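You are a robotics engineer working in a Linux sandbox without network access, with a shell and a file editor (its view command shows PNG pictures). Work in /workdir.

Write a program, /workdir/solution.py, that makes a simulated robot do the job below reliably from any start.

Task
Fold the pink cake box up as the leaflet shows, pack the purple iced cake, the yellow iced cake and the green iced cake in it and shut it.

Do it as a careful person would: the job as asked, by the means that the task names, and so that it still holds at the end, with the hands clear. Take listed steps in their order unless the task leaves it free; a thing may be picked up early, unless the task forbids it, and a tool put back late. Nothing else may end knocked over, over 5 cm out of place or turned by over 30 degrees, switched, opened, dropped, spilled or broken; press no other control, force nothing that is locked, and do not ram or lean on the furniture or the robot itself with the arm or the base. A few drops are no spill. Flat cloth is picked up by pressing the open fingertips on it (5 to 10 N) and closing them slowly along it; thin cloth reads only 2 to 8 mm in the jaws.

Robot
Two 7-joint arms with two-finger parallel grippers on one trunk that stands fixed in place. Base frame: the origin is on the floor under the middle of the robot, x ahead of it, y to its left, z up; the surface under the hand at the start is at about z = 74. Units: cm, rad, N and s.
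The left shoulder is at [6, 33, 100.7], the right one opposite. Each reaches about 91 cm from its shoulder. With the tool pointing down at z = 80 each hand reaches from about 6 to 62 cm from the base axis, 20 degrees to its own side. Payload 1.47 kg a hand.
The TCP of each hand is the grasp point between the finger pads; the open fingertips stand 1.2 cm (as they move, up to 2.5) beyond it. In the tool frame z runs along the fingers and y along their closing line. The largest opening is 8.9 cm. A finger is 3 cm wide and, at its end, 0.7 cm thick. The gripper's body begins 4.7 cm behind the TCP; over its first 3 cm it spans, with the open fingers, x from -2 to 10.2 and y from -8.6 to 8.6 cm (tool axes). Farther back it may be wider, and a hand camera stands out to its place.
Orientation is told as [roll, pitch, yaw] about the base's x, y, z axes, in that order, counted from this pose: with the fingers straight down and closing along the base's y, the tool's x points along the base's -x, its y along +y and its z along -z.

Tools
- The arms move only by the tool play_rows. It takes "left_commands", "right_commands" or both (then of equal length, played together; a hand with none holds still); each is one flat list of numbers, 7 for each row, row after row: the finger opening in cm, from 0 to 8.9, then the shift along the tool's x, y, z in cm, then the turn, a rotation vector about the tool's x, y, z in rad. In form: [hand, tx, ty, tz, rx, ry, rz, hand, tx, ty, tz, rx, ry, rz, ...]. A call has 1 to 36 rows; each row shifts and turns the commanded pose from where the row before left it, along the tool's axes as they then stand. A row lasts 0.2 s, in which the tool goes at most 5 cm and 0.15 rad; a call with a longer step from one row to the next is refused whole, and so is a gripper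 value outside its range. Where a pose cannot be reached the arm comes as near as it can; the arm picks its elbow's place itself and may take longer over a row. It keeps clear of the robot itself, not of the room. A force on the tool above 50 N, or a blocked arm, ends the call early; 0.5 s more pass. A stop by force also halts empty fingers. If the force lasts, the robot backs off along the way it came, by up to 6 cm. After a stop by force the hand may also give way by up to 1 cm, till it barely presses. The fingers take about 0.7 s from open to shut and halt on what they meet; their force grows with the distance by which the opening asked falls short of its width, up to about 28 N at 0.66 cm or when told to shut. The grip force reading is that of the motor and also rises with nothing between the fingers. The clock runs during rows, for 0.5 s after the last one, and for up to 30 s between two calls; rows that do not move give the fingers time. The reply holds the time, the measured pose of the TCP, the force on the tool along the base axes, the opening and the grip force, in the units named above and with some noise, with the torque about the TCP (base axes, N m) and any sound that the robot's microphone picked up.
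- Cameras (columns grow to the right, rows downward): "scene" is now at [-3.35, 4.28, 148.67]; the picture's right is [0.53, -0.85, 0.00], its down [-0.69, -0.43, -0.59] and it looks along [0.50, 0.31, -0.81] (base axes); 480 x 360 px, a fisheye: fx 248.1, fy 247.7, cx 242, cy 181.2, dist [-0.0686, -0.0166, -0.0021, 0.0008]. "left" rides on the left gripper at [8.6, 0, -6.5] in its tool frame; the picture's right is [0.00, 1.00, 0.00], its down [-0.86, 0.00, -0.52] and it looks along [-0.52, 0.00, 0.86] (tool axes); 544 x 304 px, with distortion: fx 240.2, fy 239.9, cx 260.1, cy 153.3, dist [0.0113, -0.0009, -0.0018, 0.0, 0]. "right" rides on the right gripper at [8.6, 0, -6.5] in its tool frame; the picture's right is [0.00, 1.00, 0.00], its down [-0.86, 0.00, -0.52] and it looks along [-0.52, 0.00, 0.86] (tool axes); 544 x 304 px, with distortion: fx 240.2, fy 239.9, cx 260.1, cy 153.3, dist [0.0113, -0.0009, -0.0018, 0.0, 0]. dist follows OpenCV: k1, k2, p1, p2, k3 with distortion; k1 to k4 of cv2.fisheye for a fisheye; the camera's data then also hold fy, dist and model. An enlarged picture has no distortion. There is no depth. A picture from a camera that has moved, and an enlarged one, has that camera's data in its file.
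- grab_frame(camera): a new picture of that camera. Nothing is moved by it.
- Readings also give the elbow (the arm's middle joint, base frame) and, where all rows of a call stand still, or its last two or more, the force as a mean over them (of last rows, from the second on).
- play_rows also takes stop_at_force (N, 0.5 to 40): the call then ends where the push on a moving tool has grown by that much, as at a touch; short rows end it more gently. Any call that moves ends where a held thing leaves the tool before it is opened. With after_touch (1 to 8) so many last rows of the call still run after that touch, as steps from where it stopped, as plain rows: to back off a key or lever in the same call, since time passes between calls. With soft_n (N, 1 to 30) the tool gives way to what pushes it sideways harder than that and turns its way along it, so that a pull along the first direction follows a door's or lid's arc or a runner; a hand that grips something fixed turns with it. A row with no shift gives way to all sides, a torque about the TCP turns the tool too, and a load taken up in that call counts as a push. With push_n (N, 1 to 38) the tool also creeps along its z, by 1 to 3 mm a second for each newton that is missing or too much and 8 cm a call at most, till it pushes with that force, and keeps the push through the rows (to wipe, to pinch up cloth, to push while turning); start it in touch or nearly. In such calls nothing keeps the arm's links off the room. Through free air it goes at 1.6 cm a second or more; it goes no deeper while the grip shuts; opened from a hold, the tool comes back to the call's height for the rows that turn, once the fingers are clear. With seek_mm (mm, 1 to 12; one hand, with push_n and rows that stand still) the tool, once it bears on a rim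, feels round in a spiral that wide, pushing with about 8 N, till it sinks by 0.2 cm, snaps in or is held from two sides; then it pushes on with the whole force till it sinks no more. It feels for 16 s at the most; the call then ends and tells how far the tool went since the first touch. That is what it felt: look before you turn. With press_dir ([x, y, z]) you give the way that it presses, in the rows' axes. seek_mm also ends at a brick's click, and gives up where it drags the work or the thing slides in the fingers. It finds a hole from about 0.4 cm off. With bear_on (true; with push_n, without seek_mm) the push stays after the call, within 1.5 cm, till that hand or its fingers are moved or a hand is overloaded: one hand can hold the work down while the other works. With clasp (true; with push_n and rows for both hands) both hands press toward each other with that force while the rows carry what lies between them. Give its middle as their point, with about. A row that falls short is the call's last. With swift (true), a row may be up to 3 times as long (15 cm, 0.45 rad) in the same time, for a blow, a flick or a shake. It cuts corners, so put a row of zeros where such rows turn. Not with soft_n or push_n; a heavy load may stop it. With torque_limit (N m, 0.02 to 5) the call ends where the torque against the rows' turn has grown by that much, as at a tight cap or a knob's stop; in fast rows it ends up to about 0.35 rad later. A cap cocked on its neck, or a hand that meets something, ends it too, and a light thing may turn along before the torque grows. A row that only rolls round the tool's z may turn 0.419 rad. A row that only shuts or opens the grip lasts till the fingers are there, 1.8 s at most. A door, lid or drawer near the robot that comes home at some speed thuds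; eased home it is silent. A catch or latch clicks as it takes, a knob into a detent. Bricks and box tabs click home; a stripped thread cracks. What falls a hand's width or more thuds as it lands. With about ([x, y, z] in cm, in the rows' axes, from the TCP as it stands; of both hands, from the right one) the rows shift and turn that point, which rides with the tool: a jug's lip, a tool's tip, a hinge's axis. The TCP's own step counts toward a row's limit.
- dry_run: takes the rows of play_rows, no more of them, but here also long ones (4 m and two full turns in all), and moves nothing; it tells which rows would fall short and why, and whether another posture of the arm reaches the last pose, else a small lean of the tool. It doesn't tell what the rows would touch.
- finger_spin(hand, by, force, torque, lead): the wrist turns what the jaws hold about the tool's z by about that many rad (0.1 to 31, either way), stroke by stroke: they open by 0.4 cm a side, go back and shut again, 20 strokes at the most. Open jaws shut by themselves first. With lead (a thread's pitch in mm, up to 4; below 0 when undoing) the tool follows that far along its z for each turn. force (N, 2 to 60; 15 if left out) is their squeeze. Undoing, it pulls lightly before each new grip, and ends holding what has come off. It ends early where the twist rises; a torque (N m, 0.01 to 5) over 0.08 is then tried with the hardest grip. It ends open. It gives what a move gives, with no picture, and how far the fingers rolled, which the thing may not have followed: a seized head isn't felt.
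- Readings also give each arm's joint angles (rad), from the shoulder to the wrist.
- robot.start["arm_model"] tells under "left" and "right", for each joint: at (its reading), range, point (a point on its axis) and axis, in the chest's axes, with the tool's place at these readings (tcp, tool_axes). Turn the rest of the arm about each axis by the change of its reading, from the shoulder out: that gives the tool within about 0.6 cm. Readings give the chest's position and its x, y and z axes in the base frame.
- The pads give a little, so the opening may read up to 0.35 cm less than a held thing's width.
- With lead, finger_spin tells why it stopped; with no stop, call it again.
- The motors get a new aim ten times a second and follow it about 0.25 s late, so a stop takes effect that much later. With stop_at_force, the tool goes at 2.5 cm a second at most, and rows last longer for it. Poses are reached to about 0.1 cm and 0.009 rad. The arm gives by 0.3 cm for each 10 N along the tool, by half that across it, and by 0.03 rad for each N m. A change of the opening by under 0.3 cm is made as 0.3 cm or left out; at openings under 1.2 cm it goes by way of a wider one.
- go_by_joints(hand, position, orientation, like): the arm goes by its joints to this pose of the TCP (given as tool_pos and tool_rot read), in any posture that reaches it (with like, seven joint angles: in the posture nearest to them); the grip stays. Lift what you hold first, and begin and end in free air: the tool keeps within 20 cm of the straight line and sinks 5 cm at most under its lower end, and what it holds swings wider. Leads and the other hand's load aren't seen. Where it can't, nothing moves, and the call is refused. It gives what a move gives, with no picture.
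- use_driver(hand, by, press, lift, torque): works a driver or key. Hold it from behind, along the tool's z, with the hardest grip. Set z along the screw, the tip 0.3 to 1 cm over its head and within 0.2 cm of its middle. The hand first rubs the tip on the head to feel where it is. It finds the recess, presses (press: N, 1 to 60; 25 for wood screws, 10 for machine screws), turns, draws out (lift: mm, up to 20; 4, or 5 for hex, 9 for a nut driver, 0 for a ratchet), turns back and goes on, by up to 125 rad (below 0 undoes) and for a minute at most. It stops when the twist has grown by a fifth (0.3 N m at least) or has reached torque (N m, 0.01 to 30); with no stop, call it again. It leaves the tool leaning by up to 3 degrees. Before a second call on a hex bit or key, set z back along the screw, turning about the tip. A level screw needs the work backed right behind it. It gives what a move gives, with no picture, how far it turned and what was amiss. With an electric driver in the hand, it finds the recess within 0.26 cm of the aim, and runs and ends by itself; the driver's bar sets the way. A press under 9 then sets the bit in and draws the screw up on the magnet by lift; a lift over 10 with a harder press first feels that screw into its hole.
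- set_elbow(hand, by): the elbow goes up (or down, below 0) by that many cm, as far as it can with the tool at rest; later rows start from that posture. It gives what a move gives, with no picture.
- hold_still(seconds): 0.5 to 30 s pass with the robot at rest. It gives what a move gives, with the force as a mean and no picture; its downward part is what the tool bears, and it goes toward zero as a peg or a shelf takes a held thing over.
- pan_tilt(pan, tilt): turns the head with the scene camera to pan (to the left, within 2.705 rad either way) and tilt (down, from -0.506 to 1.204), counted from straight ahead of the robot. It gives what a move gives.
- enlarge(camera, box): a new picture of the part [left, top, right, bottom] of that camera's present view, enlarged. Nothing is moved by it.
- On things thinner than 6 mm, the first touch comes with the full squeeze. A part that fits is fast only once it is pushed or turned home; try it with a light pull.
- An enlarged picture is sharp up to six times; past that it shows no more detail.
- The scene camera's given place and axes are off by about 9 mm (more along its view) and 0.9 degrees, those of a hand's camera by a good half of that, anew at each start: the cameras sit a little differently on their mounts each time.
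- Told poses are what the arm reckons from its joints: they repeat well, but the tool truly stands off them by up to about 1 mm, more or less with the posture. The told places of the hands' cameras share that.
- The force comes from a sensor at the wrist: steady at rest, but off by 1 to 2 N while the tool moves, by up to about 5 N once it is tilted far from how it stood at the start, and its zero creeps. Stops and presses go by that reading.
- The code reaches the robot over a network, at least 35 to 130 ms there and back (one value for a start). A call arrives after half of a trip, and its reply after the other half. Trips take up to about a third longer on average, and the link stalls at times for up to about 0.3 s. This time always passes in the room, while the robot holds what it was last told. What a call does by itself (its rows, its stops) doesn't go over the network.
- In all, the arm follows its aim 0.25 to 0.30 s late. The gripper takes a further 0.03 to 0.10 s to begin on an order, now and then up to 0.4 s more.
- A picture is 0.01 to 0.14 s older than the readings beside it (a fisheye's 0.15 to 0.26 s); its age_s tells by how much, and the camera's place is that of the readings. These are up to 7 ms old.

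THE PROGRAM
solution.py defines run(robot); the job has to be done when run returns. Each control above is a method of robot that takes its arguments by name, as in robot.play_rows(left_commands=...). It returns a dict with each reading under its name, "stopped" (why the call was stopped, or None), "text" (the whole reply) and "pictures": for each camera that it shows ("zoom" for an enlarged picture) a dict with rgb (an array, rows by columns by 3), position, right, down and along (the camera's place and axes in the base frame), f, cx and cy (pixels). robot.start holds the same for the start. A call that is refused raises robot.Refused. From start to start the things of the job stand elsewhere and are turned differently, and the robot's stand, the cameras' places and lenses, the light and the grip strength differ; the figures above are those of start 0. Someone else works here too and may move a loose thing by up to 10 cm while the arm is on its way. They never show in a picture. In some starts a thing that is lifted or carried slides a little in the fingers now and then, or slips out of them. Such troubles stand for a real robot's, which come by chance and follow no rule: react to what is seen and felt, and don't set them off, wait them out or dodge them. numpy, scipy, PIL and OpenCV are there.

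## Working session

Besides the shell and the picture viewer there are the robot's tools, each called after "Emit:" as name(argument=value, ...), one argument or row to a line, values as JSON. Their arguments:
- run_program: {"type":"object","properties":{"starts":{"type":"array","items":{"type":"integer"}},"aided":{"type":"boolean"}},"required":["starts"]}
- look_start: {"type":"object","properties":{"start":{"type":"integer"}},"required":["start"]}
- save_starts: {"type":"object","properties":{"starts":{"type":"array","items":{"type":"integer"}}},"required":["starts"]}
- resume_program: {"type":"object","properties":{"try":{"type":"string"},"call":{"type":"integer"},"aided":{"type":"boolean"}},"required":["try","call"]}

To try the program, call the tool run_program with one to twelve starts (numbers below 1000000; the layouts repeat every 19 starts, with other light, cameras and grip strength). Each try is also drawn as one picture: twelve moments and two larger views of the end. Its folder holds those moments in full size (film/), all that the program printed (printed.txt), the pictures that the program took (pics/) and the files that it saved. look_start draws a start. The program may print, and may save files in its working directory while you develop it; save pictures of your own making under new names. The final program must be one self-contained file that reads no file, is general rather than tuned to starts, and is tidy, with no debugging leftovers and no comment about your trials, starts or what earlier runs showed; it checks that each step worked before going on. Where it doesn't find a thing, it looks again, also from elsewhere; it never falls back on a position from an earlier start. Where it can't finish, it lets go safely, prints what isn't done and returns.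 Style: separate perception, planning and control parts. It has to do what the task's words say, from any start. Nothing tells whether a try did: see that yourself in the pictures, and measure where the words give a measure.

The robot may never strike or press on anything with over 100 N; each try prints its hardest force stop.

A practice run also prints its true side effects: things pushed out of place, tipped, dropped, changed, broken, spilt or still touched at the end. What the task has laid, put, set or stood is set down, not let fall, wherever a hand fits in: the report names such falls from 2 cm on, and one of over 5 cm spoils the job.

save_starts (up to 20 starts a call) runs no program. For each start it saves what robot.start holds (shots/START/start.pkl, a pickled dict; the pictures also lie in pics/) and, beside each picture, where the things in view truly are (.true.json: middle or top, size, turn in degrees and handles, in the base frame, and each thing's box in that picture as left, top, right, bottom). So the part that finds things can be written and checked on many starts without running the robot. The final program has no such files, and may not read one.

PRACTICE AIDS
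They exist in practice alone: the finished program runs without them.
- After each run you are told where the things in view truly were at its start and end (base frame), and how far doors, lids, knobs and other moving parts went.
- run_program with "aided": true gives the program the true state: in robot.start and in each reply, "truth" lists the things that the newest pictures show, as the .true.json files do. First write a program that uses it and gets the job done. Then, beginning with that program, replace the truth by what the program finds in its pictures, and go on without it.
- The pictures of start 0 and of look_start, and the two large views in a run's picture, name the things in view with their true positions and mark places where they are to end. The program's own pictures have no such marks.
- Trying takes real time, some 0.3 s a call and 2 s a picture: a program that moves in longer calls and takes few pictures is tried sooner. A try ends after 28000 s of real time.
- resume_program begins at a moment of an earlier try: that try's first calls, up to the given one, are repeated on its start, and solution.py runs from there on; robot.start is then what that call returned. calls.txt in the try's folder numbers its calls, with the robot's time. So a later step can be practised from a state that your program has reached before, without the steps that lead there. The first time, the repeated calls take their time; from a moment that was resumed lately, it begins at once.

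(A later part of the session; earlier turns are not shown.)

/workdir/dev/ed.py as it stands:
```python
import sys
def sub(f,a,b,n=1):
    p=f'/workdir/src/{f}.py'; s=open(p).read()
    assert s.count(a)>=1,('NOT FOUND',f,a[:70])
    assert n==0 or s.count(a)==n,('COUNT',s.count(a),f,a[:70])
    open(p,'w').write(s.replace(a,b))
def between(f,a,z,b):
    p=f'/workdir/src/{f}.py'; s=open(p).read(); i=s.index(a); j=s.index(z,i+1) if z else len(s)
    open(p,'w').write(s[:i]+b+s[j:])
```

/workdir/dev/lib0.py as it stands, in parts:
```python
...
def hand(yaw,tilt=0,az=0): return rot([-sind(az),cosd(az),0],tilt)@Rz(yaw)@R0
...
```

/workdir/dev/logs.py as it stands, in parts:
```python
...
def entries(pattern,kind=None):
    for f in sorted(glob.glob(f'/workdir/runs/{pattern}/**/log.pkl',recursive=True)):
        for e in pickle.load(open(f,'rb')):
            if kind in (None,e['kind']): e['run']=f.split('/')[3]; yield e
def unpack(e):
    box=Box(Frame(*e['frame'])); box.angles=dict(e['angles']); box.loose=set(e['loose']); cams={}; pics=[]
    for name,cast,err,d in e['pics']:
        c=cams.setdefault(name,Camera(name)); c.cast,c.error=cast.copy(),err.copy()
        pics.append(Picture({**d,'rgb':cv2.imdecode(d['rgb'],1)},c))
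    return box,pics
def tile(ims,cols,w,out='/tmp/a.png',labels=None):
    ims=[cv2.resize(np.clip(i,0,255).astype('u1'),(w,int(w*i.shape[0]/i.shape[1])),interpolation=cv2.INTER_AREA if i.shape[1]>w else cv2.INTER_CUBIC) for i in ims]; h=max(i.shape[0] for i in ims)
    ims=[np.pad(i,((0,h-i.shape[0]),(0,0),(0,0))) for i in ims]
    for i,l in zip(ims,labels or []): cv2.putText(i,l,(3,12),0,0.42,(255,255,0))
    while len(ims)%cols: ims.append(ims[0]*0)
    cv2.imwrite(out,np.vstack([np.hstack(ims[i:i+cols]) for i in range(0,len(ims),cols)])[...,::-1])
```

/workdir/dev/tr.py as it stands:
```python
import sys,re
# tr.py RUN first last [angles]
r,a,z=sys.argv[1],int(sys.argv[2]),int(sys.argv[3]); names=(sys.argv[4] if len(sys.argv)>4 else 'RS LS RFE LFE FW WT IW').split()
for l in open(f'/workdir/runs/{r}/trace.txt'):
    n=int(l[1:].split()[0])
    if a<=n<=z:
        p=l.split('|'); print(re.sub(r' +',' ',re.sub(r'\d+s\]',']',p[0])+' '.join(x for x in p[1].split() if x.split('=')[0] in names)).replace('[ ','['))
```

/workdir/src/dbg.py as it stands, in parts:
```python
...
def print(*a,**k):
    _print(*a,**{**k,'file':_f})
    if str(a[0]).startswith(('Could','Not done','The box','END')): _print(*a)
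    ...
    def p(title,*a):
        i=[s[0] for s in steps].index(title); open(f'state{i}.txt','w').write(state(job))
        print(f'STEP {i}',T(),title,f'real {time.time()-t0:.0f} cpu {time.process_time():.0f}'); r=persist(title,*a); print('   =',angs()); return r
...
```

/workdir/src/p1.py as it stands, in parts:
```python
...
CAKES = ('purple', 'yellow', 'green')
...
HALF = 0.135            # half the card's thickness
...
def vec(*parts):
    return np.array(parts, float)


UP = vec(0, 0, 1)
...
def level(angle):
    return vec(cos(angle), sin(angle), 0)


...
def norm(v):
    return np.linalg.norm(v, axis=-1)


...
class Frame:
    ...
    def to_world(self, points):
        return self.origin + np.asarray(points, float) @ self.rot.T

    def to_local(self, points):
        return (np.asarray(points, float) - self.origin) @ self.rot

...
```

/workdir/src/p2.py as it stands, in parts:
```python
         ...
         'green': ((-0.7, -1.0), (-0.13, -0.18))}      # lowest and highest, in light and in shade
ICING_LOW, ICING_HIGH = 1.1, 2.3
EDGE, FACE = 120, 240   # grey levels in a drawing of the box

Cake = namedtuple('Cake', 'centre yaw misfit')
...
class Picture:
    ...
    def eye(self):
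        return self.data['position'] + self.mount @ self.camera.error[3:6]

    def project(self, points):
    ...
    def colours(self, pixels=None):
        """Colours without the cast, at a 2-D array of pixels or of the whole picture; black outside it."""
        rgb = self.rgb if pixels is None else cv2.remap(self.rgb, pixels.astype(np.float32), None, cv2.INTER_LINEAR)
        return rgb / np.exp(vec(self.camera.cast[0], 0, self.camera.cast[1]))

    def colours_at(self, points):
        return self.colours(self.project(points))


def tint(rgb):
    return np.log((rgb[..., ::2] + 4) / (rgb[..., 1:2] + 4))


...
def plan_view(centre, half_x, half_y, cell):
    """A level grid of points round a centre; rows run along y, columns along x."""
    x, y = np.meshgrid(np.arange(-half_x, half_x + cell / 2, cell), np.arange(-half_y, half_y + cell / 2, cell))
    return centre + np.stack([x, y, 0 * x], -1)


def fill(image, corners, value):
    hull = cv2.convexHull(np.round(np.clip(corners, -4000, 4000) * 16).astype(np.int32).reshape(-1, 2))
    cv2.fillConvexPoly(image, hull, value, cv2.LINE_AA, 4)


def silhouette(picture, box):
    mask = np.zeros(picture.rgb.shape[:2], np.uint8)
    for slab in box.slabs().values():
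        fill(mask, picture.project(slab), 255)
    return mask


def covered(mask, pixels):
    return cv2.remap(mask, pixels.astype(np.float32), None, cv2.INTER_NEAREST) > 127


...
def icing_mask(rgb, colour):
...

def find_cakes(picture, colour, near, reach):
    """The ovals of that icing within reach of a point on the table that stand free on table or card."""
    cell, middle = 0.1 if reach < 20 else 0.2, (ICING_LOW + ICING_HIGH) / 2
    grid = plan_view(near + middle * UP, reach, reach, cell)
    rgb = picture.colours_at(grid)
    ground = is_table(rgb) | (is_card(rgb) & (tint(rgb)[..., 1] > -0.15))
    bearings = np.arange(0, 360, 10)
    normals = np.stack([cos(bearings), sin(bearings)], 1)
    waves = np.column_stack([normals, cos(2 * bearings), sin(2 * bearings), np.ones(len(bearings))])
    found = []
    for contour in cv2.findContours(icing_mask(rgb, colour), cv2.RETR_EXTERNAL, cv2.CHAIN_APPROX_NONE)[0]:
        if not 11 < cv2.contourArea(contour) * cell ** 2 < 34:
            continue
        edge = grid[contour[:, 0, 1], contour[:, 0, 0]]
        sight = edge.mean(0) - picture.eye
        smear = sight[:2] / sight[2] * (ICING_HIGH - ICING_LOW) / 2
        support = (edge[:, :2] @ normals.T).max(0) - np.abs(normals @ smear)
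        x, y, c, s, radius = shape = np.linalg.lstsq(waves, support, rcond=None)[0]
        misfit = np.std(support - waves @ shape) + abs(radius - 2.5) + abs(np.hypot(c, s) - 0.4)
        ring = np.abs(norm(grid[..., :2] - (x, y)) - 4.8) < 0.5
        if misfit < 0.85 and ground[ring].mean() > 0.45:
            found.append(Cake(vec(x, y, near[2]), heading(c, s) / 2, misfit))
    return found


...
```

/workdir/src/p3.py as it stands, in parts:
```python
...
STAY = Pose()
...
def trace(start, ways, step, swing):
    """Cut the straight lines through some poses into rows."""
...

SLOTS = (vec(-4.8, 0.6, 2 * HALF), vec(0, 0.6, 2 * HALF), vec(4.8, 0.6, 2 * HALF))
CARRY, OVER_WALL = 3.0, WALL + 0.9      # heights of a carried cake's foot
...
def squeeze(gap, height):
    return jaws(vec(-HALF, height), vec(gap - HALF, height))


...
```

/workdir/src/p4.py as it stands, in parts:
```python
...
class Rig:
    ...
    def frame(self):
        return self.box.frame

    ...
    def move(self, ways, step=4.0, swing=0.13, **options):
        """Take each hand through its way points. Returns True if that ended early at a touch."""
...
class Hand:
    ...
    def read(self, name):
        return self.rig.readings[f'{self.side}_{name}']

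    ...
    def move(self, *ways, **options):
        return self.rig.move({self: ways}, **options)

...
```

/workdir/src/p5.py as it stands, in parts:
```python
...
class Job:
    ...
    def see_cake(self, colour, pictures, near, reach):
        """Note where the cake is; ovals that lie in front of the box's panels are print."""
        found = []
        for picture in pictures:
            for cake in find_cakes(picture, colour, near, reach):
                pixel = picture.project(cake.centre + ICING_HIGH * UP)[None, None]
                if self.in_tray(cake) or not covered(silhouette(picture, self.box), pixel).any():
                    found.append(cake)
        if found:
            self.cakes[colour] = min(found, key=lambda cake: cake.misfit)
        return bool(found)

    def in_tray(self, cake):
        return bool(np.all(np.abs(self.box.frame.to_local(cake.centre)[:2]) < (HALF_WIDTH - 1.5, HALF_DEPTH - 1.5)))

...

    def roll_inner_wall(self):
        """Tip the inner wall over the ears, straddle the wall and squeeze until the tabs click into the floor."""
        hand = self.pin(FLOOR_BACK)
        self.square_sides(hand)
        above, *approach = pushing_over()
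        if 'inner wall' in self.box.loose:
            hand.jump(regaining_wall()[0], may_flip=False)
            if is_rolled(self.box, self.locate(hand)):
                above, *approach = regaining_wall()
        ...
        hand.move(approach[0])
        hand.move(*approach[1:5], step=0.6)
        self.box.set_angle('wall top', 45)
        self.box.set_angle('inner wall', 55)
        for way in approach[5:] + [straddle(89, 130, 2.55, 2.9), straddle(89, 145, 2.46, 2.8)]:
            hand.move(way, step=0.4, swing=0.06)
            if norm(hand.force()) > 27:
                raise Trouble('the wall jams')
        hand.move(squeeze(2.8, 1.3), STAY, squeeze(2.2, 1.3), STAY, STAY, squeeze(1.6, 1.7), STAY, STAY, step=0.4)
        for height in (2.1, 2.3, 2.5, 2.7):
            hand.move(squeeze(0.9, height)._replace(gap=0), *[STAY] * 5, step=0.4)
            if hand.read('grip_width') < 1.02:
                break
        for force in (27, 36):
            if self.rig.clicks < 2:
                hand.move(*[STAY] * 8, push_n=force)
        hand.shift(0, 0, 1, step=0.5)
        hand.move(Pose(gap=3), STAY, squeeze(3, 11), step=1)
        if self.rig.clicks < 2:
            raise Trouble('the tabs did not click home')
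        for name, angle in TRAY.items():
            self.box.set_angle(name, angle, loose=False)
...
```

```bash
cd /workdir; cp -r src /tmp/src_067; mkdir -p dev/keep && cp src/p?.py dev/keep/; grep -B3 -A9 "^Could" runs/067_start45/dbg.txt | cut -c1-130; for s in 46 55; do echo == $s; a=$(grep "^STEP 9 " runs/067_start$s/dbg.txt | sed 's/.*\[\([0-9]*\) .*/\1/'); z=$(grep "^STEP 10 " runs/067_start$s/dbg.txt | sed 's/.*\[\([0-9]*\) .*/\1/'); grep -A8 "^STEP 9 " runs/067_start$s/dbg.txt | cut -c1-110;  python3 dev/tr.py 067_start$s $((a+13)) $((a+30)) 'RS LS FW WT IW' | cut -c1-130; done
```

```text
    share [579 977s] yellow 1 [-0.01 -0.15  1.21] -32.0 0 [0.1, 0.0]
    share [583 981s] yellow 1 [-0.01 -0.15  1.61] -32.0 0 [0.9, 0.0]
    STOP [586 991s] stopped in row 21 (left hand): the held thing left the tool; the commanded pose is now the measured one
Could not pack the yellow cake: stopped in row 21 (left hand): the held thing left the tool; the commanded pose is now the measure
    fit [597 1006s] rs 0.92/294 at [49.98  7.65 73.99] -3.5 err [-0.02  0.05] -0.5
    cake [602 1011s] yellow 1 [49.16  7.81] -83 0.43 err [-0.84 -0.29] 9 0
    cake [605 1014s] yellow 1 [49.39  7.88] -88 0.32 err [-0.61 -0.22] 4 0
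    share [608 1016s] yellow 1 [0.61 0.22 1.51] 88.0 0 [0.0, 0.0]
    share [611 1019s] yellow 1 [0.61 0.22 1.51] 88.0 0 [0.1, 0.2]
    share [615 1024s] yellow 1 [0.51 0.02 1.81] 87.0 0 [0.1, 1.5]
    share [620 1030s] yellow 1 [ 0.58 -0.05  1.81] 82.0 0 [0.0, 1.2]
    share [625 1036s] yellow 1 [ 0.58 -0.05  1.24] 81.0 0 [0.1, 0.0]
   = RS=91 LS=90 RFE=90 LFE=90 RBE=88 LBE=87 FW=89 WT=81 IW=98 BW=46 LID=6 LW=91 RW=93 FL=65
== 46
STEP 9 [348 612s] roll the inner wall over the ears real 678 cpu 59
    fit [362 637s] rs 0.92/123 at [46.89  2.33 73.97] -4.1 err [-0.11  0.03] -0.1
    SHORT [379 672s] right [-0.33  0.1  -1.85] 0.005 [0.833, 0.255, -0.197, 2.065, 0.063, 0.833, 0.667]
Could not roll the inner wall over the ears: the tabs did not click home
    SHORT [382 678s] left [-0.68  0.25 -1.72] 0.026 [0.346, 0.342, 0.049, 2.264, 1.18, 0.661, -0.682]
    fit [390 684s] lrs 0.99/140 at [46.82  2.25 73.97] -4.5 err [0.02 0.05] -0.5
    hold [396 697s] [-0.48 -0.24 29.7 ] [-0.67  0.29  0.  ]
    fit [410 721s] rs 0.97/111 at [46.9   2.23 73.97] -4.6 err [0.   0.03] -0.6
    fit [414 723s] rs 0.98/111 at [46.9   2.22 73.97] -4.6 err [-0.    0.02] -0.6
[363 ] r 2 [0.01 -18.83 3.35] d [0.01 -0.01 0.01] g 4.37 0.0 F [0.46 0.63 0.6 ] RS=92 LS=92 FW=42 WT=1 IW=1
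[364 ] r 21 [0.02 -7.49 6.17] d [0.02 0.01 0.04] g 4.33 0.1 F [0.46 -0.87 0. ] RS=92 LS=92 FW=91 WT=6 IW=4
[365 ] r 5 [0.12 -5.99 5.68] d [0.12 -0.16 0.12] g 4.41 0.8 F [0.53 -3.27 3.1 ] RS=92 LS=92 FW=91 WT=21 IW=12
[366 ] r 4 [0.13 -5.28 4.89] d [0.13 -0.32 0.24] g 4.45 1.9 F [-2.15 -6.47 6.3 ] RS=92 LS=92 FW=91 WT=42 IW=12
[367 ] r 4 [0.2 -4.97 3.86] d [0.2 -0.2 0.27] g 4.45 1.3 F [-0.73 -5.26 6. ] RS=92 LS=92 FW=91 WT=66 IW=12
[368 ] r 5 [0.18 -5.06 2.94] d [0.18 0.16 0.28] g 4.41 1.0 F [0.88 0.26 3.9 ] RS=92 LS=92 FW=91 WT=91 IW=11
[369 ] r 7 [0.09 -5.18 2.87] d [0.09 0.1 0.15] g 3.2 3.5 F [-0.81 0.14 4.4 ] RS=92 LS=92 FW=91 WT=99 IW=22
[370 ] r 3 [0.13 -5.58 2.65] d [0.13 -0.01 0.21] g 2.77 6.2 F [-1.95 -0.74 6.2 ] RS=92 LS=92 FW=91 WT=99 IW=38
[371 ] r 11 [0.07 -5.83 1.44] d [0.07 0.16 -0.26] g 2.15 11.5 F [2.45 4.99 -5.6 ] RS=92 LS=92 FW=88 WT=97 IW=61
[372 ] r 7 [-0.08 -5.95 1.7 ] d [-0.08 0.39 -0.4 ] g 2.03 17.9 F [2.99 8.73 -7.7 ] RS=92 LS=92 FW=88 WT=93 IW=67
[373 ] r 6 [-0.05 -6.07 1.85] d [-0.05 0.27 -0.45] g 1.87 14.5 F [1.98 7.46 -7.7 ] RS=92 LS=92 FW=88 WT=86 IW=77
[374 ] r 6 [-0.09 -6.24 2.01] d [-0.09 0.1 -0.49] g 1.48 19.1 F [0.79 4.37 -6.6 ] RS=92 LS=92 FW=89 WT=76 IW=94
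[375 ] r 6 [-0.08 -6.31 2.16] d [-0.08 0.03 -0.54] g 1.33 15.2 F [1.46 4.92 -7.5 ] RS=92 LS=92 FW=89 WT=72 IW=101
[376 ] r 8 [0.21 -6.34 0.93] d [0.21 -0. -1.77] g 1.33 16.2 F [-7.26 -6.53 21.4 ] RS=92 LS=92 FW=90 WT=70 IW=104
[377 ] r 8 [0.41 -6.33 0.27] d [0.19 0.01 -0.73] g 1.25 14.1 F [-10.29 -10.45 36.7 ] RS=92 LS=92 FW=90 WT=70 IW=106
[378 ] r 3 [0.41 -6.34 0.29] d [0. -0.01 -1.05] g 1.21 13.1 F [-1.95 -4.95 17.3 ] RS=92 LS=92 FW=90 WT=70 IW=106
== 55
STEP 9 [315 561s] roll the inner wall over the ears real 654 cpu 57
    fit [329 585s] rs 0.90/138 at [46.58  2.48 74.03] -4.2 err [0.08 0.08] -0.2
    SHORT [346 621s] right [-0.39 -0.03 -1.91] 0.016 [0.834, 0.253, -0.194, 2.065, 0.061, 0.845, 0.672]
Could not roll the inner wall over the ears: the tabs did not click home
    SHORT [349 626s] left [-0.65  0.28 -1.67] 0.024 [0.337, 0.335, 0.065, 2.272, 1.175, 0.66, -0.682]
    fit [357 633s] lrs 0.97/168 at [46.41  2.35 74.03] -5.0 err [0.01 0.05] -0.0
    fit [357 633s] lrs 0.97/168 at [46.41  2.35 74.03] -5.0 err [0.01 0.05] -0.0
    hold [362 645s] [-1.09 -1.3  30.9 ] [-0.66  0.3   0.  ]
    fit [376 668s] rs 0.93/113 at [46.51  2.29 74.03] -5.0 err [ 0.11 -0.01] -0.0
[330 ] r 2 [0.01 -18.83 3.29] d [0.01 -0.01 -0.04] g 4.4 0.0 F [-1.65 -0.72 0.2 ] RS=92 LS=92 FW=40 WT=6 IW=1
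[331 ] r 21 [-0.05 -7.48 6.06] d [-0.05 0.03 -0.07] g 4.35 0.0 F [-1.63 -2.33 -0.3 ] RS=92 LS=92 FW=89 WT=9 IW=3
[332 ] r 5 [0.05 -6.02 5.67] d [0.05 -0.19 0.11] g 4.45 0.6 F [-3.09 -4.34 2.2 ] RS=92 LS=92 FW=91 WT=21 IW=12
[333 ] r 4 [0.04 -5.28 4.87] d [0.04 -0.32 0.22] g 4.47 1.6 F [-3.19 -7.05 5.5 ] RS=92 LS=92 FW=91 WT=41 IW=12
[334 ] r 4 [0.1 -4.96 3.9 ] d [0.1 -0.19 0.31] g 4.47 1.5 F [-1.52 -5.23 5.2 ] RS=92 LS=92 FW=91 WT=65 IW=12
[335 ] r 5 [0.13 -5.1 3.05] d [0.13 0.13 0.39] g 4.45 1.3 F [-1.46 -2.01 6.1 ] RS=92 LS=92 FW=90 WT=71 IW=32
[336 ] r 7 [0.11 -5.48 2.73] d [0.11 -0.19 0.02] g 2.55 0.9 F [-0.53 -2.35 2.7 ] RS=92 LS=92 FW=91 WT=98 IW=34
[337 ] r 3 [0.05 -5.58 2.72] d [0.05 -0.01 0.28] g 2.75 4.2 F [-1.87 -3.25 6.3 ] RS=92 LS=92 FW=91 WT=99 IW=37
[338 ] r 11 [0.15 -5.84 1.62] d [0.15 0.14 -0.08] g 2.05 12.5 F [4.65 2.25 -4.2 ] RS=92 LS=92 FW=88 WT=98 IW=60
[339 ] r 7 [0.01 -5.96 1.81] d [0.01 0.38 -0.29] g 1.95 19.7 F [3.62 6.68 -7.4 ] RS=92 LS=92 FW=88 WT=94 IW=65
[340 ] r 6 [-0.02 -6.02 1.92] d [-0.02 0.32 -0.38] g 1.88 17.4 F [3.55 6.28 -7.9 ] RS=92 LS=92 FW=88 WT=89 IW=72
[341 ] r 6 [-0.02 -6.11 2.08] d [-0.02 0.22 -0.42] g 1.75 15.0 F [3.02 5.24 -8. ] RS=92 LS=92 FW=88 WT=84 IW=80
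[342 ] r 6 [-0.06 -6.11 2.18] d [-0.06 0.23 -0.52] g 1.68 12.9 F [3.29 4.35 -8.1 ] RS=92 LS=92 FW=88 WT=82 IW=84
[343 ] r 8 [0.12 -6.13 1.3 ] d [0.12 0.21 -1.4 ] g 1.75 15.6 F [-7.21 -5.55 23.7 ] RS=92 LS=92 FW=89 WT=80 IW=86
[344 ] r 8 [0.44 -6.05 0.21] d [0.32 0.08 -1.17] g 1.85 16.7 F [-6.05 -7.77 33.6 ] RS=92 LS=92 FW=89 WT=78 IW=90
[345 ] r 3 [0.44 -6.06 0.22] d [0. -0.01 -1.07] g 1.8 16.8 F [1.85 -0.67 12.4 ] RS=92 LS=92 FW=89 WT=78 IW=90
```

```bash
cd /workdir && python3 - <<'EOF'
import glob,re
for d in sorted(glob.glob('/workdir/runs/06[47]_*')):
    t=open(d+'/dbg.txt').read()
    a=int(re.search(r'STEP 9 \[(\d+)',t)[1]); z=int(re.search(r'STEP 10 \[(\d+)',t)[1])
    err=re.search(r'STEP 9 .*\n\s+fit.*err (\[.*?\])',t); zz=re.search(r'STEP 9 .*\n\s+fit.*at \[\s*\S+\s+\S+\s+([\d.]+)',t)[1]
    out=[];on=False
    for l in open(d+'/trace.txt'):
        n=int(l[1:].split()[0])
        if a<n<=z and ' r ' in l[:18]:
            m=re.match(r'\[\d+ \d+s\] r (\d+) \[(.*?)\] d \[(.*?)\] g (\S+) (\S+) F \[(.*?)\] \|(.*?)\|',l)
            tip=[float(x) for x in m[2].split()]; ang=dict(x.split('=') for x in m[7].split())
            if int(m[1])==11 and abs(tip[0])<1 and tip[2]<2.2: on=True; out.append('\n     ' if out else ''); mx=0
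            if on:
                out.append(f"g{float(m[4]):.1f}/{float(m[5]):.0f} z{tip[2]:.1f} {ang.get('WT')}/{ang.get('IW')} F{float(m[6].split()[2]):.0f} |")
                if int(m[1])==8 or int(m[1])==3: on=False
    shut=re.search(r' g 0.0 (\S+)',open(d+'/trace.txt').read().split(f'[{a+3} ')[1])[1]
    print(d[-6:],shut,zz,re.sub(' +',' ',err[1]),' '.join(out))
EOF
```

```text
tart19 22.7 73.96 [-0.11 0.02]  g2.1/14 z1.5 97/61 F-4 | g1.0/21 z1.8 71/109 F-4 | g1.0/22 z1.6 80/101 F26 |
tart20 22.5 73.96 [-0.08 0.02]  g2.1/13 z1.6 98/60 F-3 | g1.9/22 z1.7 89/72 F-6 | g1.8/19 z1.9 84/80 F-7 | g0.9/22 z1.9 71/109 F-7 | g1.0/23 z1.7 80/100 F27 |
tart21 22.9 73.93 [-0.07 -0.13]  g2.1/12 z1.6 98/60 F-4 | g1.9/21 z1.8 88/73 F-7 | g1.8/18 z1.9 84/80 F-8 | g1.0/26 z1.9 71/109 F-9 | g1.0/25 z1.8 75/105 F27 |
tart22 19.6 73.96 [0. 0.11]  g2.2/14 z1.3 95/64 F-3 | g0.9/20 z1.5 72/109 F-4 | g0.9/20 z1.2 80/101 F26 |
tart23 21.1 73.95 [-0.1 0.06]  g2.1/16 z1.3 93/66 F-5 | g0.9/22 z1.5 71/109 F-8 | g1.0/23 z1.2 80/101 F26 |
tart24 22.2 73.94 [-0.17 -0.13]  g2.2/15 z1.4 97/61 F-6 | g0.9/24 z1.7 71/109 F-8 | g0.9/25 z1.6 76/104 F26 |
tart25 22.7 73.96 [-0.05 0.02]  g2.1/17 z1.6 97/61 F-4 | g1.7/18 z1.8 83/82 F-7 | g0.9/18 z1.8 71/110 F-8 | g0.9/28 z1.4 81/100 F29 |
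tart28 19.3 74.01 [-0.01 -0.05]  g2.2/12 z1.4 97/61 F-4 | g1.9/17 z1.6 88/73 F-8 | g1.5/22 z1.7 76/94 F-7 | g1.3/16 z1.8 71/103 F-8 | g1.0/24 z1.9 70/110 F-11 | g1.0/23 z1.4 80/101 F28 |
tart31 22.6 74.01 [0.04 0.18]  g2.1/16 z1.6 97/60 F-3 | g1.8/20 z1.9 88/75 F-7 | g1.7/18 z2.0 84/81 F-8 | g1.2/26 z2.2 71/102 F-7 | g0.9/19 z2.2 70/110 F-10 | g0.9/28 z1.5 80/100 F26 |
tart35 23.2 73.98 [-0.04 -0.09]  g2.1/17 z1.4 96/62 F-1 | g1.8/18 z1.5 83/82 F-6 | g1.0/24 z1.7 71/109 F-7 | g1.0/24 z1.6 75/105 F27 |
tart45 21.5 73.99 [-0.03 -0.06]  g2.1/14 z1.4 97/60 F-6 | g1.9/19 z1.6 86/77 F-8 | g1.1/17 z1.7 70/107 F-8 | g1.0/24 z1.9 71/110 F-11 | g1.0/24 z1.5 75/105 F27 |
tart46 16.9 73.97 [-0.11 0.03]  g2.1/12 z1.4 97/61 F-6 | g2.0/18 z1.7 93/67 F-8 | g1.9/14 z1.9 86/77 F-8 | g1.5/19 z2.0 76/94 F-7 | g1.3/15 z2.2 72/101 F-8 | g1.3/16 z0.9 70/104 F21 | 
      g1.6/3 z1.5 73/94 F-1 | g1.6/3 z1.5 74/94 F-2 | g0.9/18 z1.8 70/110 F-5 | g1.0/18 z1.0 80/100 F22 |
tart48 22.5 74.06 [-0.06 -0.12]  g2.1/17 z1.4 97/61 F-6 | g1.0/24 z1.7 71/109 F-6 | g1.0/25 z1.4 80/100 F26 |
tart49 22.3 73.97 [-0.09 0.05]  g2.2/13 z1.5 98/60 F-3 | g0.9/26 z1.7 71/109 F-2 | g1.0/27 z1.6 75/105 F27 |
tart50 22.4 73.95 [ 0.04 -0.05]  g2.2/14 z1.4 97/60 F-6 | g1.0/25 z1.7 71/109 F-8 | g1.0/25 z1.6 78/102 F26 |
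tart51 22.3 74.01 [-0.05 0.11]  g2.1/13 z1.6 98/60 F-4 | g1.8/19 z1.8 85/79 F-7 | g1.0/19 z1.8 70/110 F-7 | g1.0/20 z1.1 80/100 F22 |
tart52 22.5 73.94 [-0.04 -0.05]  g2.0/14 z1.7 98/60 F-3 | g1.9/22 z1.8 88/74 F-7 | g1.7/18 z1.9 83/82 F-8 | g1.0/17 z1.9 70/110 F-9 | g1.0/27 z1.6 81/99 F26 |
tart53 22.8 73.86 [0.04 0.16]  g2.2/13 z1.6 98/59 F-3 | g2.0/23 z1.7 93/67 F-6 | g1.9/19 z1.9 87/76 F-6 | g1.5/25 z2.1 75/95 F-6 | g1.0/28 z2.0 71/110 F-8 | g1.0/28 z1.8 73/108 F25 |
tart55 17.9 74.03 [0.08 0.08]  g2.0/12 z1.6 98/60 F-4 | g1.9/20 z1.8 94/65 F-7 | g1.9/17 z1.9 89/72 F-8 | g1.8/15 z2.1 84/80 F-8 | g1.7/13 z2.2 82/84 F-8 | g1.8/16 z1.3 80/86 F24 | 
      g1.7/4 z1.6 80/85 F-4 | g0.9/18 z1.8 71/110 F-8 | g0.9/18 z1.0 81/100 F22 |
tart56 22.5 73.95 [-0.07 -0.02]  g2.1/16 z1.5 97/61 F-3 | g1.7/18 z1.7 83/82 F-6 | g0.9/19 z1.8 71/109 F-6 | g1.0/20 z1.4 81/100 F24 |
```

```bash
cd /workdir && python3 - <<'EOF'
exec(open('/workdir/dev/ed.py').read())
between('p5','''        hand.move(squeeze(2.8, 1.3)''','''        for force in (27, 36)''','''        self.squeeze_wall(hand)
''')
sub('p5','''    def roll_inner_wall(self):''','''    def squeeze_wall(self, hand):
        """Close the jaws on the rolled wall, lifting so that its tabs slide over the floor; regrip if they stall."""
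        for _ in range(4):
            hand.move(squeeze(2.8, 1.3), STAY, squeeze(2.2, 1.3), STAY, STAY, squeeze(1.6, 1.7), STAY, STAY, step=0.4)
            for height in (2.1, 2.3, 2.5, 2.7):
                hand.move(squeeze(0.9, height)._replace(gap=0), *[STAY] * 5, step=0.4)
                if hand.read('grip_width') < 1.02:
                    return
            hand.move(squeeze(2.8, 2.4), STAY, STAY, step=0.4)

    def roll_inner_wall(self):''')
EOF
cat > /tmp/v.py <<'EOF'
exec(open('/workdir/dev/logs.py').read())
ims=[];lab=[]
for run,ns in (('067_start45',(602,605)),('064_start19',(600,)),('062_start30',(717,))):
  for e in entries(run,'cake'):
    if e['n'] in ns and e['pics']:
        box,pics=unpack(e); p=pics[-1]; t=vec(*e['truth'][e['colour']+' iced cake']['centre']); near=vec(t[0],t[1],box.frame.origin[2])
        grid=plan_view(near+1.97*UP,7,7,0.05); rgb=p.colours_at(grid); m=icing_mask(rgb,e['colour'])
        im=np.clip(rgb*1.5,0,255).astype('u1').copy(); cv2.drawContours(im,cv2.findContours(m,0,1)[0],-1,(0,255,255),1); cv2.circle(im,(140,140),3,(255,0,0),-1)
        ims.append(im); lab.append(f"{run[4:]} {e['n']} {p.camera.name}")
tile(ims,4,280,labels=lab)
EOF
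python3 /tmp/v.py
```

```text
(no output)
```

View /tmp/a.png

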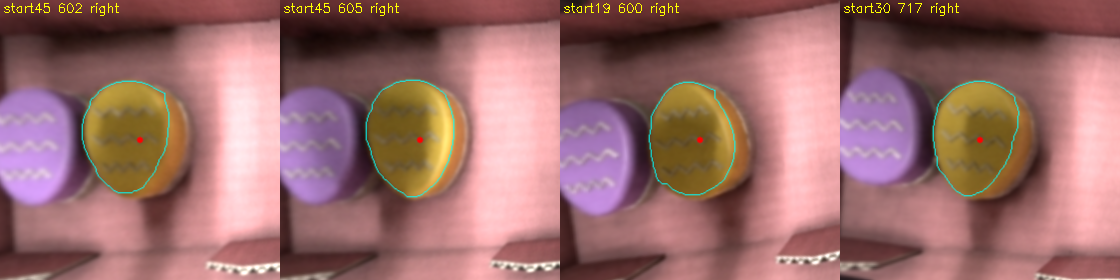

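```bash
cat > /tmp/v.py <<'EOF'
exec(open('/workdir/dev/logs.py').read())
import collections
R=collections.defaultdict(list)
for e in entries('06[47]_*','share'):
    t=e['truth'].get(e['colour']+' iced cake')
    if not t: continue
    box,pics=unpack(e); p=pics[0]; c=vec(*t['centre']); loc=box.frame.to_local(c)
    if not(abs(loc[0])<7 and abs(loc[1])<4 and 75.4<c[2]<75.6 and p.eye[2]-74>14.5): continue
    near=vec(c[0],c[1],box.frame.origin[2])
    for lo,hi in ((1.1,2.3),(1.37,2.57),(2.0,2.57)):
        ICING_LOW,ICING_HIGH=lo,hi
        f=[k for k in find_cakes(p,e['colour'],near,15) if norm(k.centre-near)<3]
        R[e['colour'],lo].append((*(f[0].centre-near)[:2],f[0].misfit) if f else (np.nan,)*3)
for k,v in sorted(R.items()):
    v=np.array(v); print(k,len(v),'miss',int(np.isnan(v[:,0]).sum()),'mean',np.nanmean(v,0),'sd',np.nanstd(v,0))
EOF
python3 /tmp/v.py
```

```text
('green', 1.1) 20 miss 0 mean [-0.5  -0.04  0.37] sd [0.08 0.15 0.03]
('green', 1.37) 20 miss 0 mean [-0.35 -0.05  0.41] sd [0.07 0.15 0.03]
('green', 2.0) 20 miss 0 mean [-0.17 -0.06  0.28] sd [0.07 0.15 0.02]
('purple', 1.1) 20 miss 0 mean [-0.39 -0.07  0.32] sd [0.1  0.12 0.04]
('purple', 1.37) 20 miss 0 mean [-0.24 -0.08  0.36] sd [0.1  0.12 0.04]
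('purple', 2.0) 20 miss 0 mean [-0.06 -0.09  0.22] sd [0.1  0.12 0.04]
('yellow', 1.1) 20 miss 0 mean [-0.52 -0.14  0.36] sd [0.12 0.16 0.04]
('yellow', 1.37) 20 miss 0 mean [-0.37 -0.15  0.39] sd [0.12 0.16 0.04]
('yellow', 2.0) 20 miss 0 mean [-0.19 -0.16  0.26] sd [0.11 0.15 0.04]
```

```bash
cd /workdir && grep -n "ICING_LOW\|ICING_HIGH" src/p?.py && python3 - <<'EOF'
exec(open('/workdir/dev/ed.py').read())
sub('p2','ICING_LOW, ICING_HIGH = 1.1, 2.3\n','''ICING_LOW, ICING_HIGH = 1.1, 2.3
ICING_IN_TRAY = (2.0, 2.57)     # there the cake stands on the card, which tints the side of its icing
''')
sub('p2','def find_cakes(picture, colour, near, reach):','def find_cakes(picture, colour, near, reach, heights=(ICING_LOW, ICING_HIGH)):')
sub('p2','''    cell, middle = 0.1 if reach < 20 else 0.2, (ICING_LOW + ICING_HIGH) / 2
    grid = plan_view(near + middle * UP, reach, reach, cell)''','''    cell = 0.1 if reach < 20 else 0.2
    grid = plan_view(near + np.mean(heights) * UP, reach, reach, cell)''')
sub('p2','(ICING_HIGH - ICING_LOW) / 2','np.ptp(heights) / 2')
sub('p5','''                if self.in_tray(cake) or not covered(silhouette(picture, self.box), pixel).any():
''','''                if self.in_tray(cake):
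                    found += find_cakes(picture, colour, cake.centre, 6, ICING_IN_TRAY) or [cake]
                elif not covered(silhouette(picture, self.box), pixel).any():
''')
sub('p3','SLOTS = (vec(-4.8, 0.6, 2 * HALF), vec(0, 0.6, 2 * HALF), vec(4.8, 0.6, 2 * HALF))','SLOTS = [vec(x, 0.6, 2 * HALF) for x in (-4.95, 0, 4.95)]')
EOF
for s in 46:8 48:11 55:12; do r=067_start${s%:*}; k=${s#*:}; echo == $r; a=$(grep "^STEP $k " runs/$r/dbg.txt | sed 's/.*\[\([0-9]*\) .*/\1/'); grep -A5 "^STEP $k " runs/$r/dbg.txt | cut -c1-110;  python3 dev/tr.py $r $a $((a+28)) 'FW WT RW FL LID' | tail -n 11| cut -c1-120; done
```

```text
src/p2.py:9:ICING_LOW, ICING_HIGH = 1.1, 2.3
src/p2.py:290:    cell, middle = 0.1 if reach < 20 else 0.2, (ICING_LOW + ICING_HIGH) / 2
src/p2.py:303:        smear = sight[:2] / sight[2] * (ICING_HIGH - ICING_LOW) / 2
src/p2.py:316:    rim = [foot + 1.9 * level(bearing) + z * UP for bearing in range(0, 360, 30) for z in (1.5, ICING_HIGH)]
src/p5.py:134:                pixel = picture.project(cake.centre + ICING_HIGH * UP)[None, None]
== 067_start46
STEP 8 [298 523s] raise the front wall real 598 cpu 56
    fit [303 530s] rs 0.91/179 at [46.89  2.27 73.97] -3.7 err [-0.01 -0.03] 0.3
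    fit [316 559s] rs 0.92/92 at [46.94  2.34 73.97] -3.8 err [0.04 0.04] 0.2
    crease front wall 0.5 true 0.8
Could not raise the front wall: it stands at 0 degrees
    SHORT [317 562s] left [-0.66  0.09 -1.57] 0.023 [0.337, 0.339, 0.065, 2.264, 1.178, 0.66, -0.679]
[306 ] r 5 [0.02 -14.13 0.38] d [0.02 -0.41 0.06] g 3.16 3.0 F [-0.37 -6.64 3.7 ] 
[307 ] r 1 [0.02 -14.13 0.38] d [0.02 -0.41 0.06] g 3.16 3.1 F [-0.47 -6.64 3.9 ] 
[308 ] r 4 [0.02 -14.07 0.81] d [0.02 -0.47 -0.18] g 3.2 3.6 F [0.2 -7.7 0.2] FW=2 WT=1
[309 ] r 4 [0.01 -13.85 2.16] d [0.01 -0.45 -0.16] g 3.16 3.6 F [-0.06 -6.82 0.8 ] FW=6 WT=6
[310 ] r 4 [-0. -13.32 3.57] d [-0. -0.45 -0.12] g 3.2 4.1 F [-0.12 -7.32 1.9 ] FW=11 WT=11
[311 ] r 13 [-0.06 -15.03 0.46] d [-0.06 -0.06 -0.01] g 3.0 0.1 F [-0.46 0.87 0.1 ] FW=1 WT=1
[312 ] r 32 [0.04 -5. 8.63] d [0.04 -0.01 -0.01] g 3.0 0.0 F [-0.33 0.48 0. ] FW=1
[313 ] r 16 [-0.02 -12.05 12.28] d [-0.02 -0.02 0.02] g 3.0 0.1 F [-0.55 0.77 0. ] FW=1
[317 ] l 7 [-0.06 2.29 2.91] d [-0.7 0.07 -1.59] g 0.0 17.3 F [0.48 0.33 -0.6 ] FW=1
[318 ] l 3 [-0.07 5.4 11.84] d [0.02 0.02 0. ] g 0.0 17.1 F [0.28 0.32 -0.1 ] FW=1
[326 ] l 1 [0. 2.47 12.04] d [0. -0.03 0.04] g 0.0 17.3 F [0.38 0.33 -0.8 ] FW=1
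== 067_start48
STEP 11 [428 768s] fold the far wing real 843 cpu 59
    SHORT [430 775s] right [-1.01 -0.43 -2.58] 0.038 [0.63, 0.782, 0.12, 1.637, 1.175, 0.63, -0.26]
    fit [438 782s] lrs 0.98/252 at [47.67  2.21 74.06] -0.2 err [0.07 0.01] -0.2
    hold [444 795s] [-4.5  -1.41 30.4 ] [-0.16 -0.79  0.  ]
    fit [448 799s] ls 0.94/290 at [47.77  2.2  74.06] -0.2 err [ 0.07 -0.1 ] -0.2
Could not fold the far wing: the edge slipped off the pad
[442 ] r 4 [-1.95 17.66 0.56] d [0.06 0.08 -0.15] g 0.0 22.3 F [-3.29 -4.41 11.5 ] FW=89 WT=81
[443 ] r 6 [-1.95 17.67 0.57] d [0.14 0.59 0.01] g 0.0 22.7 F [-5.99 -4.12 30.6 ] FW=89 WT=81
[444 ] r 4 [-1.94 17.67 0.58] d [0.03 0.2 0.01] g 0.0 22.1 F [-4.5 -1.41 30.4 ] FW=89 WT=81
[449 ] l 21 [10.94 18.99 1.02] d [-0.03 -0.01 0.06] g 3.0 0.1 F [-0.4 0.5 -0.4] FW=89 WT=81
[450 ] l 7 [10.88 19.03 0.43] d [-0.09 0.03 0.77] g 3.0 0.0 F [-0.3 0.3 -0.1] FW=89 WT=81
[451 ] l 5 [10.11 19.01 0.51] d [0.43 0.01 0.13] g 3.13 3.0 F [6.5 0.12 -0.4 ] FW=89 WT=81 RW=2
[452 ] l 1 [10.08 19.02 0.57] d [0.54 0.02 0.19] g 3.16 4.6 F [8.8 0.13 -0.6 ] FW=89 WT=81 RW=3
[453 ] l 4 [10.01 19.04 0.95] d [0.59 0.04 0.17] g 3.16 5.0 F [9.5 0.34 -1.5 ] FW=89 WT=81 RW=9
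[454 ] l 4 [9.87 19.02 1.5 ] d [0.62 0.02 0.16] g 3.16 5.0 F [9.5 0.44 -1.7 ] FW=89 WT=81 RW=19
[455 ] l 4 [8.82 18.97 1.79] d [-0.08 -0.03 -0.08] g 3.0 0.1 F [-1.5 0.69 -1.5 ] FW=89 WT=81 RW=8
[456 ] l 7 [8.95 18.93 5.88] d [0.05 -0.07 0.01] g 3.0 0.1 F [-0.5 0.1 -0.7] FW=89 WT=81 RW=8
== 067_start55
STEP 12 [467 829s] fold the flap real 917 cpu 62
    SHORT [469 834s] right [-0.18 -0.82 -2.37] 0.037 [0.857, 0.663, 0.079, 1.812, 1.845, 0.243, -0.77]
    fit [477 840s] lrs 0.96/367 at [46.65  2.56 74.03] -5.2 err [0.15 0.06] -0.2
    hold [483 853s] [-1.78 -3.58 30.4 ] [-0.64 -0.37  0.  ]
    fit [487 855s] ls 0.97/286 at [46.69  2.61 74.03] -5.1 err [0.09 0.01] -0.1
Could not fold the flap: the edge slipped off the pad
[481 ] r 4 [0.11 12.56 0.57] d [0.02 0. -0.06] g 0.0 18.3 F [-3.53 -4.24 11.9 ] FW=89 WT=81 RW=95
[482 ] r 5 [0.14 12.59 0.56] d [0.46 0.36 -0. ] g 0.0 17.5 F [-4.13 -5.4 30.3 ] FW=89 WT=81 RW=95
[483 ] r 4 [0.13 12.59 0.57] d [0.2 0.05 0. ] g 0.0 17.8 F [-1.78 -3.58 30.4 ] FW=89 WT=81 RW=95
[488 ] l 21 [-0.06 26. 1.05] d [-0.06 -0.03 0.09] g 3.0 0.1 F [-0.7 -0.06 0.2 ] FW=89 WT=81 RW=95
[489 ] l 7 [0. 25.99 0.35] d [0. -0.03 0.69] g 3.0 0.0 F [-0.21 0.08 -0.2 ] FW=89 WT=81 RW=95
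[490 ] l 5 [0.01 25.07 0.37] d [0.01 0.34 0.06] g 3.12 2.9 F [0.7 5.59 1.8 ] FW=89 WT=81 RW=95
[491 ] l 1 [0.01 25.04 0.37] d [0.01 0.4 0.06] g 3.15 3.5 F [-1.02 6.94 2.5 ] FW=89 WT=81 RW=95
[492 ] l 4 [0.02 25.03 0.75] d [0.02 0.54 0.03] g 3.2 4.0 F [1.72 7.68 -0.4 ] FW=89 WT=81 LID=1 RW=95 FL=4
[493 ] l 4 [0. 24.96 1.34] d [0. 0.64 0.03] g 3.2 5.1 F [0.76 9.41 -0.8 ] FW=89 WT=81 LID=2 RW=95 FL=6
[494 ] l 4 [-0.01 24.83 1.91] d [-0.01 0.78 -0.02] g 3.27 6.2 F [-0.22 12.53 0.2 ] FW=89 WT=81 LID=4 RW=95 FL=10
[495 ] l 4 [-0.06 23.74 2.57] d [-0.06 0.05 -0.02] g 3.0 0.1 F [-0.14 0.49 0.4 ] FW=89 WT=81 RW=95 FL=12
```

```bash
cat > /tmp/v.py <<'EOF'
exec(open('/workdir/dev/logs.py').read())
import re
rows=[]
for d in sorted(glob.glob('/workdir/runs/06[247]_*')):
    t=open(d+'/dbg.txt').read(); m=re.search(r'STEP 17 .*\n\s+fit \[(\d+)',t)
    if not m: continue
    e=[e for e in entries(d.split('/')[-1],'fit') if e['n']==int(m[1])][0]
    box,pics=unpack(e); p=pics[0]; r=[]
    for colour,x in zip(CAKES,(-4.8,0,4.8)):
        foot=box.frame.to_world(vec(x,.6,.27))
        rim=[foot + 1.9 * level(b) + z * UP for b in range(0, 360, 30) for z in (1.5, ICING_HIGH)]
        o=np.zeros(p.rgb.shape[:2], np.uint8); fill(o,p.project(vec(*rim)),255)
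        r.append(np.sum(icing_mask(p.colours(), colour) * o)/np.sum(o))
    rows.append(r)
rows=np.array(rows); print(len(rows),rows.min(0),rows.mean(0))
EOF
python3 /tmp/v.py
```

```text
29 [0.05 0.02 0.97] [0.95 0.96 0.99]
```

```bash
cd /workdir && cat >> /tmp/v.py <<'EOF'
ds=[d for d in sorted(glob.glob('/workdir/runs/06[247]_*')) if re.search(r'STEP 17 .*\n\s+fit',open(d+'/dbg.txt').read())]
ims=[];lab=[]
for i in np.argsort(rows.min(1))[:3]:
    d=ds[i]; print(d,rows[i]); n=int(re.search(r'STEP 17 .*\n\s+fit \[(\d+)',open(d+'/dbg.txt').read())[1])
    e=[e for e in entries(d.split('/')[-1],'fit') if e['n']==n][0]; box,pics=unpack(e); ims.append(pics[0].rgb); lab.append(d[-11:])
    print([(c,box.frame.to_local(e['truth'][c+' iced cake']['centre'])) for c in CAKES])
tile(ims,3,400,labels=lab)
EOF
python3 /tmp/v.py
```

```text
29 [0.05 0.02 0.97] [0.95 0.96 0.99]
/workdir/runs/062_start32 [0.05 0.02 1.  ]
[('purple', array([-4.57,  0.66,  1.56])), ('yellow', array([0.15, 0.55, 1.56])), ('green', array([5.15, 0.55, 1.56]))]
/workdir/runs/064_start19 [1.   0.93 1.  ]
[('purple', array([-4.62,  0.64,  1.54])), ('yellow', array([0.66, 0.56, 1.54])), ('green', array([5.01, 0.54, 1.54]))]
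/workdir/runs/067_start50 [0.95 1.   1.  ]
[('purple', array([-4.89,  0.4 ,  1.55])), ('yellow', array([-0.18,  0.34,  1.55])), ('green', array([4.91, 0.61, 1.55]))]
```

View /tmp/a.png

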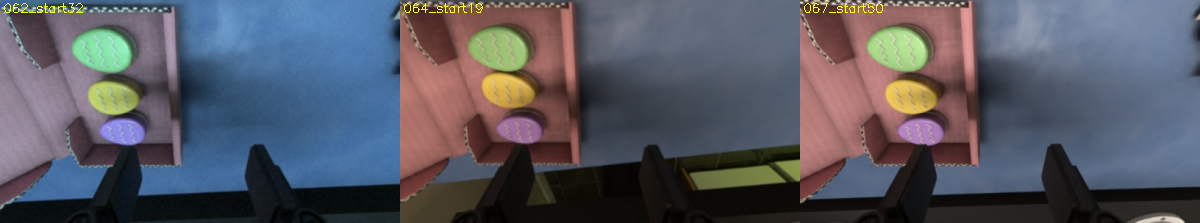

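```bash
cd /workdir && grep -A1 "fit.*lll" runs/062_start32/dbg.txt | grep -v fit | cut -c1-260; cat > /tmp/v.py <<'EOF'
exec(open('/workdir/dev/logs.py').read())
import re
for d in sorted(glob.glob('/workdir/runs/06[247]_*')):
    t=open(d+'/dbg.txt').read(); m=re.search(r'STEP 17 .*\n\s+fit \[(\d+)',t)
    if not m: continue
    e=[e for e in entries(d.split('/')[-1],'fit') if e['n']==int(m[1])][0]
    box,pics=unpack(e); p=pics[0]; r=[]
    for colour,x in zip(CAKES,(-4.8,0,4.8)):
        r.append(np.median(tint(p.colours_at(box.frame.to_world(plan_view(vec(x,.6,2.6),1,1.5,.2)))),(0,1)))
    r.append(np.median(tint(p.colours_at(box.frame.to_world(plan_view(vec(3,-16,0),2,2,.2)))),(0,1)))
    print(d[-11:],p.camera.cast,*r)
EOF
python3 /tmp/v.py
```

```text
       l [-0.08  0.03  0.58] [ 0.66 -0.08 -0.12  0.05] [-0.02 -0.02] r [0. 0. 0.] [0. 0. 0. 0.] [0. 0.] s [-0.44 -0.15  0.2 ] [ 1.37  1.19 -0.09  0.06] [-0.   -0.02]
--
       l [-0.08  0.03  0.58] [ 0.66 -0.08 -0.12  0.05] [-0.02 -0.02] r [0. 0. 0.] [0. 0. 0. 0.] [0. 0.] s [-0.39 -0.06  0.21] [1.37 1.01 0.15 0.21] [-0.01 -0.01]
062_start10 [-0.04 -0.03] [0.26 0.36] [ 0.15 -0.68] [-0.25 -0.39] [-0.14  0.2 ]
062_start17 [ 0.01 -0.02] [0.24 0.31] [ 0.15 -0.67] [-0.25 -0.39] [-0.14  0.2 ]
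062_start26 [ 0.05 -0.08] [0.25 0.37] [ 0.14 -0.69] [-0.27 -0.42] [-0.17  0.21]
062_start27 [ 0.03 -0.05] [0.24 0.35] [ 0.13 -0.69] [-0.27 -0.41] [-0.17  0.21]
062_start30 [0.   0.04] [0.26 0.36] [ 0.15 -0.72] [-0.26 -0.4 ] [-0.15  0.19]
062_start32 [0. 0.] [0.   0.47] [-0.1  -0.56] [-0.5  -0.27] [-0.4   0.31]
062_start33 [-0.1   0.03] [0.24 0.32] [ 0.15 -0.65] [-0.24 -0.38] [-0.15  0.19]
062_start34 [ 0.02 -0.06] [0.24 0.33] [ 0.15 -0.66] [-0.25 -0.39] [-0.16  0.21]
062_start37 [ 0.01 -0.09] [0.25 0.34] [ 0.16 -0.7 ] [-0.22 -0.38] [-0.13  0.19]
064_start19 [ 0.07 -0.08] [0.26 0.36] [ 0.15 -0.72] [-0.25 -0.4 ] [-0.15  0.21]
064_start20 [ 0.03 -0.02] [0.24 0.35] [ 0.14 -0.71] [-0.27 -0.41] [-0.17  0.21]
064_start21 [ 0.   -0.03] [0.24 0.31] [ 0.15 -0.63] [-0.21 -0.36] [-0.14  0.2 ]
064_start22 [-0.01  0.03] [0.25 0.33] [ 0.15 -0.65] [-0.21 -0.36] [-0.13  0.19]
064_start23 [-0.   -0.02] [0.26 0.37] [ 0.15 -0.7 ] [-0.25 -0.4 ] [-0.15  0.21]
064_start24 [-0.02 -0.03] [0.26 0.34] [ 0.16 -0.73] [-0.25 -0.4 ] [-0.15  0.21]
064_start25 [-0.   -0.01] [0.25 0.36] [ 0.14 -0.69] [-0.26 -0.4 ] [-0.17  0.2 ]
064_start28 [-0.05 -0.03] [0.25 0.35] [ 0.15 -0.71] [-0.24 -0.38] [-0.14  0.19]
064_start31 [ 0.01 -0.04] [0.27 0.37] [ 0.15 -0.71] [-0.25 -0.39] [-0.14  0.19]
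064_start35 [-0.01  0.01] [0.26 0.36] [ 0.14 -0.69] [-0.26 -0.4 ] [-0.15  0.2 ]
067_start45 [ 0.01 -0.03] [0.25 0.35] [ 0.14 -0.71] [-0.27 -0.42] [-0.18  0.22]
067_start46 [0.02 0.01] [0.26 0.38] [ 0.14 -0.75] [-0.28 -0.42] [-0.17  0.21]
067_start48 [ 0.01 -0.02] [0.25 0.35] [ 0.14 -0.68] [-0.24 -0.39] [-0.15  0.2 ]
067_start49 [ 0.05 -0.05] [0.25 0.36] [ 0.13 -0.67] [-0.26 -0.39] [-0.16  0.21]
067_start50 [ 0.02 -0.02] [0.26 0.35] [ 0.15 -0.7 ] [-0.25 -0.39] [-0.13  0.19]
067_start51 [-0.02 -0.  ] [0.26 0.36] [ 0.14 -0.7 ] [-0.25 -0.39] [-0.16  0.2 ]
067_start52 [ 0.01 -0.06] [0.25 0.34] [ 0.15 -0.69] [-0.23 -0.38] [-0.13  0.19]
067_start53 [ 0.04 -0.06] [0.26 0.37] [ 0.14 -0.72] [-0.26 -0.4 ] [-0.17  0.22]
067_start55 [-0.04  0.01] [0.25 0.34] [ 0.16 -0.68] [-0.22 -0.37] [-0.13  0.18]
067_start56 [ 0.02 -0.05] [0.24 0.35] [ 0.14 -0.65] [-0.25 -0.4 ] [-0.15  0.2 ]
```

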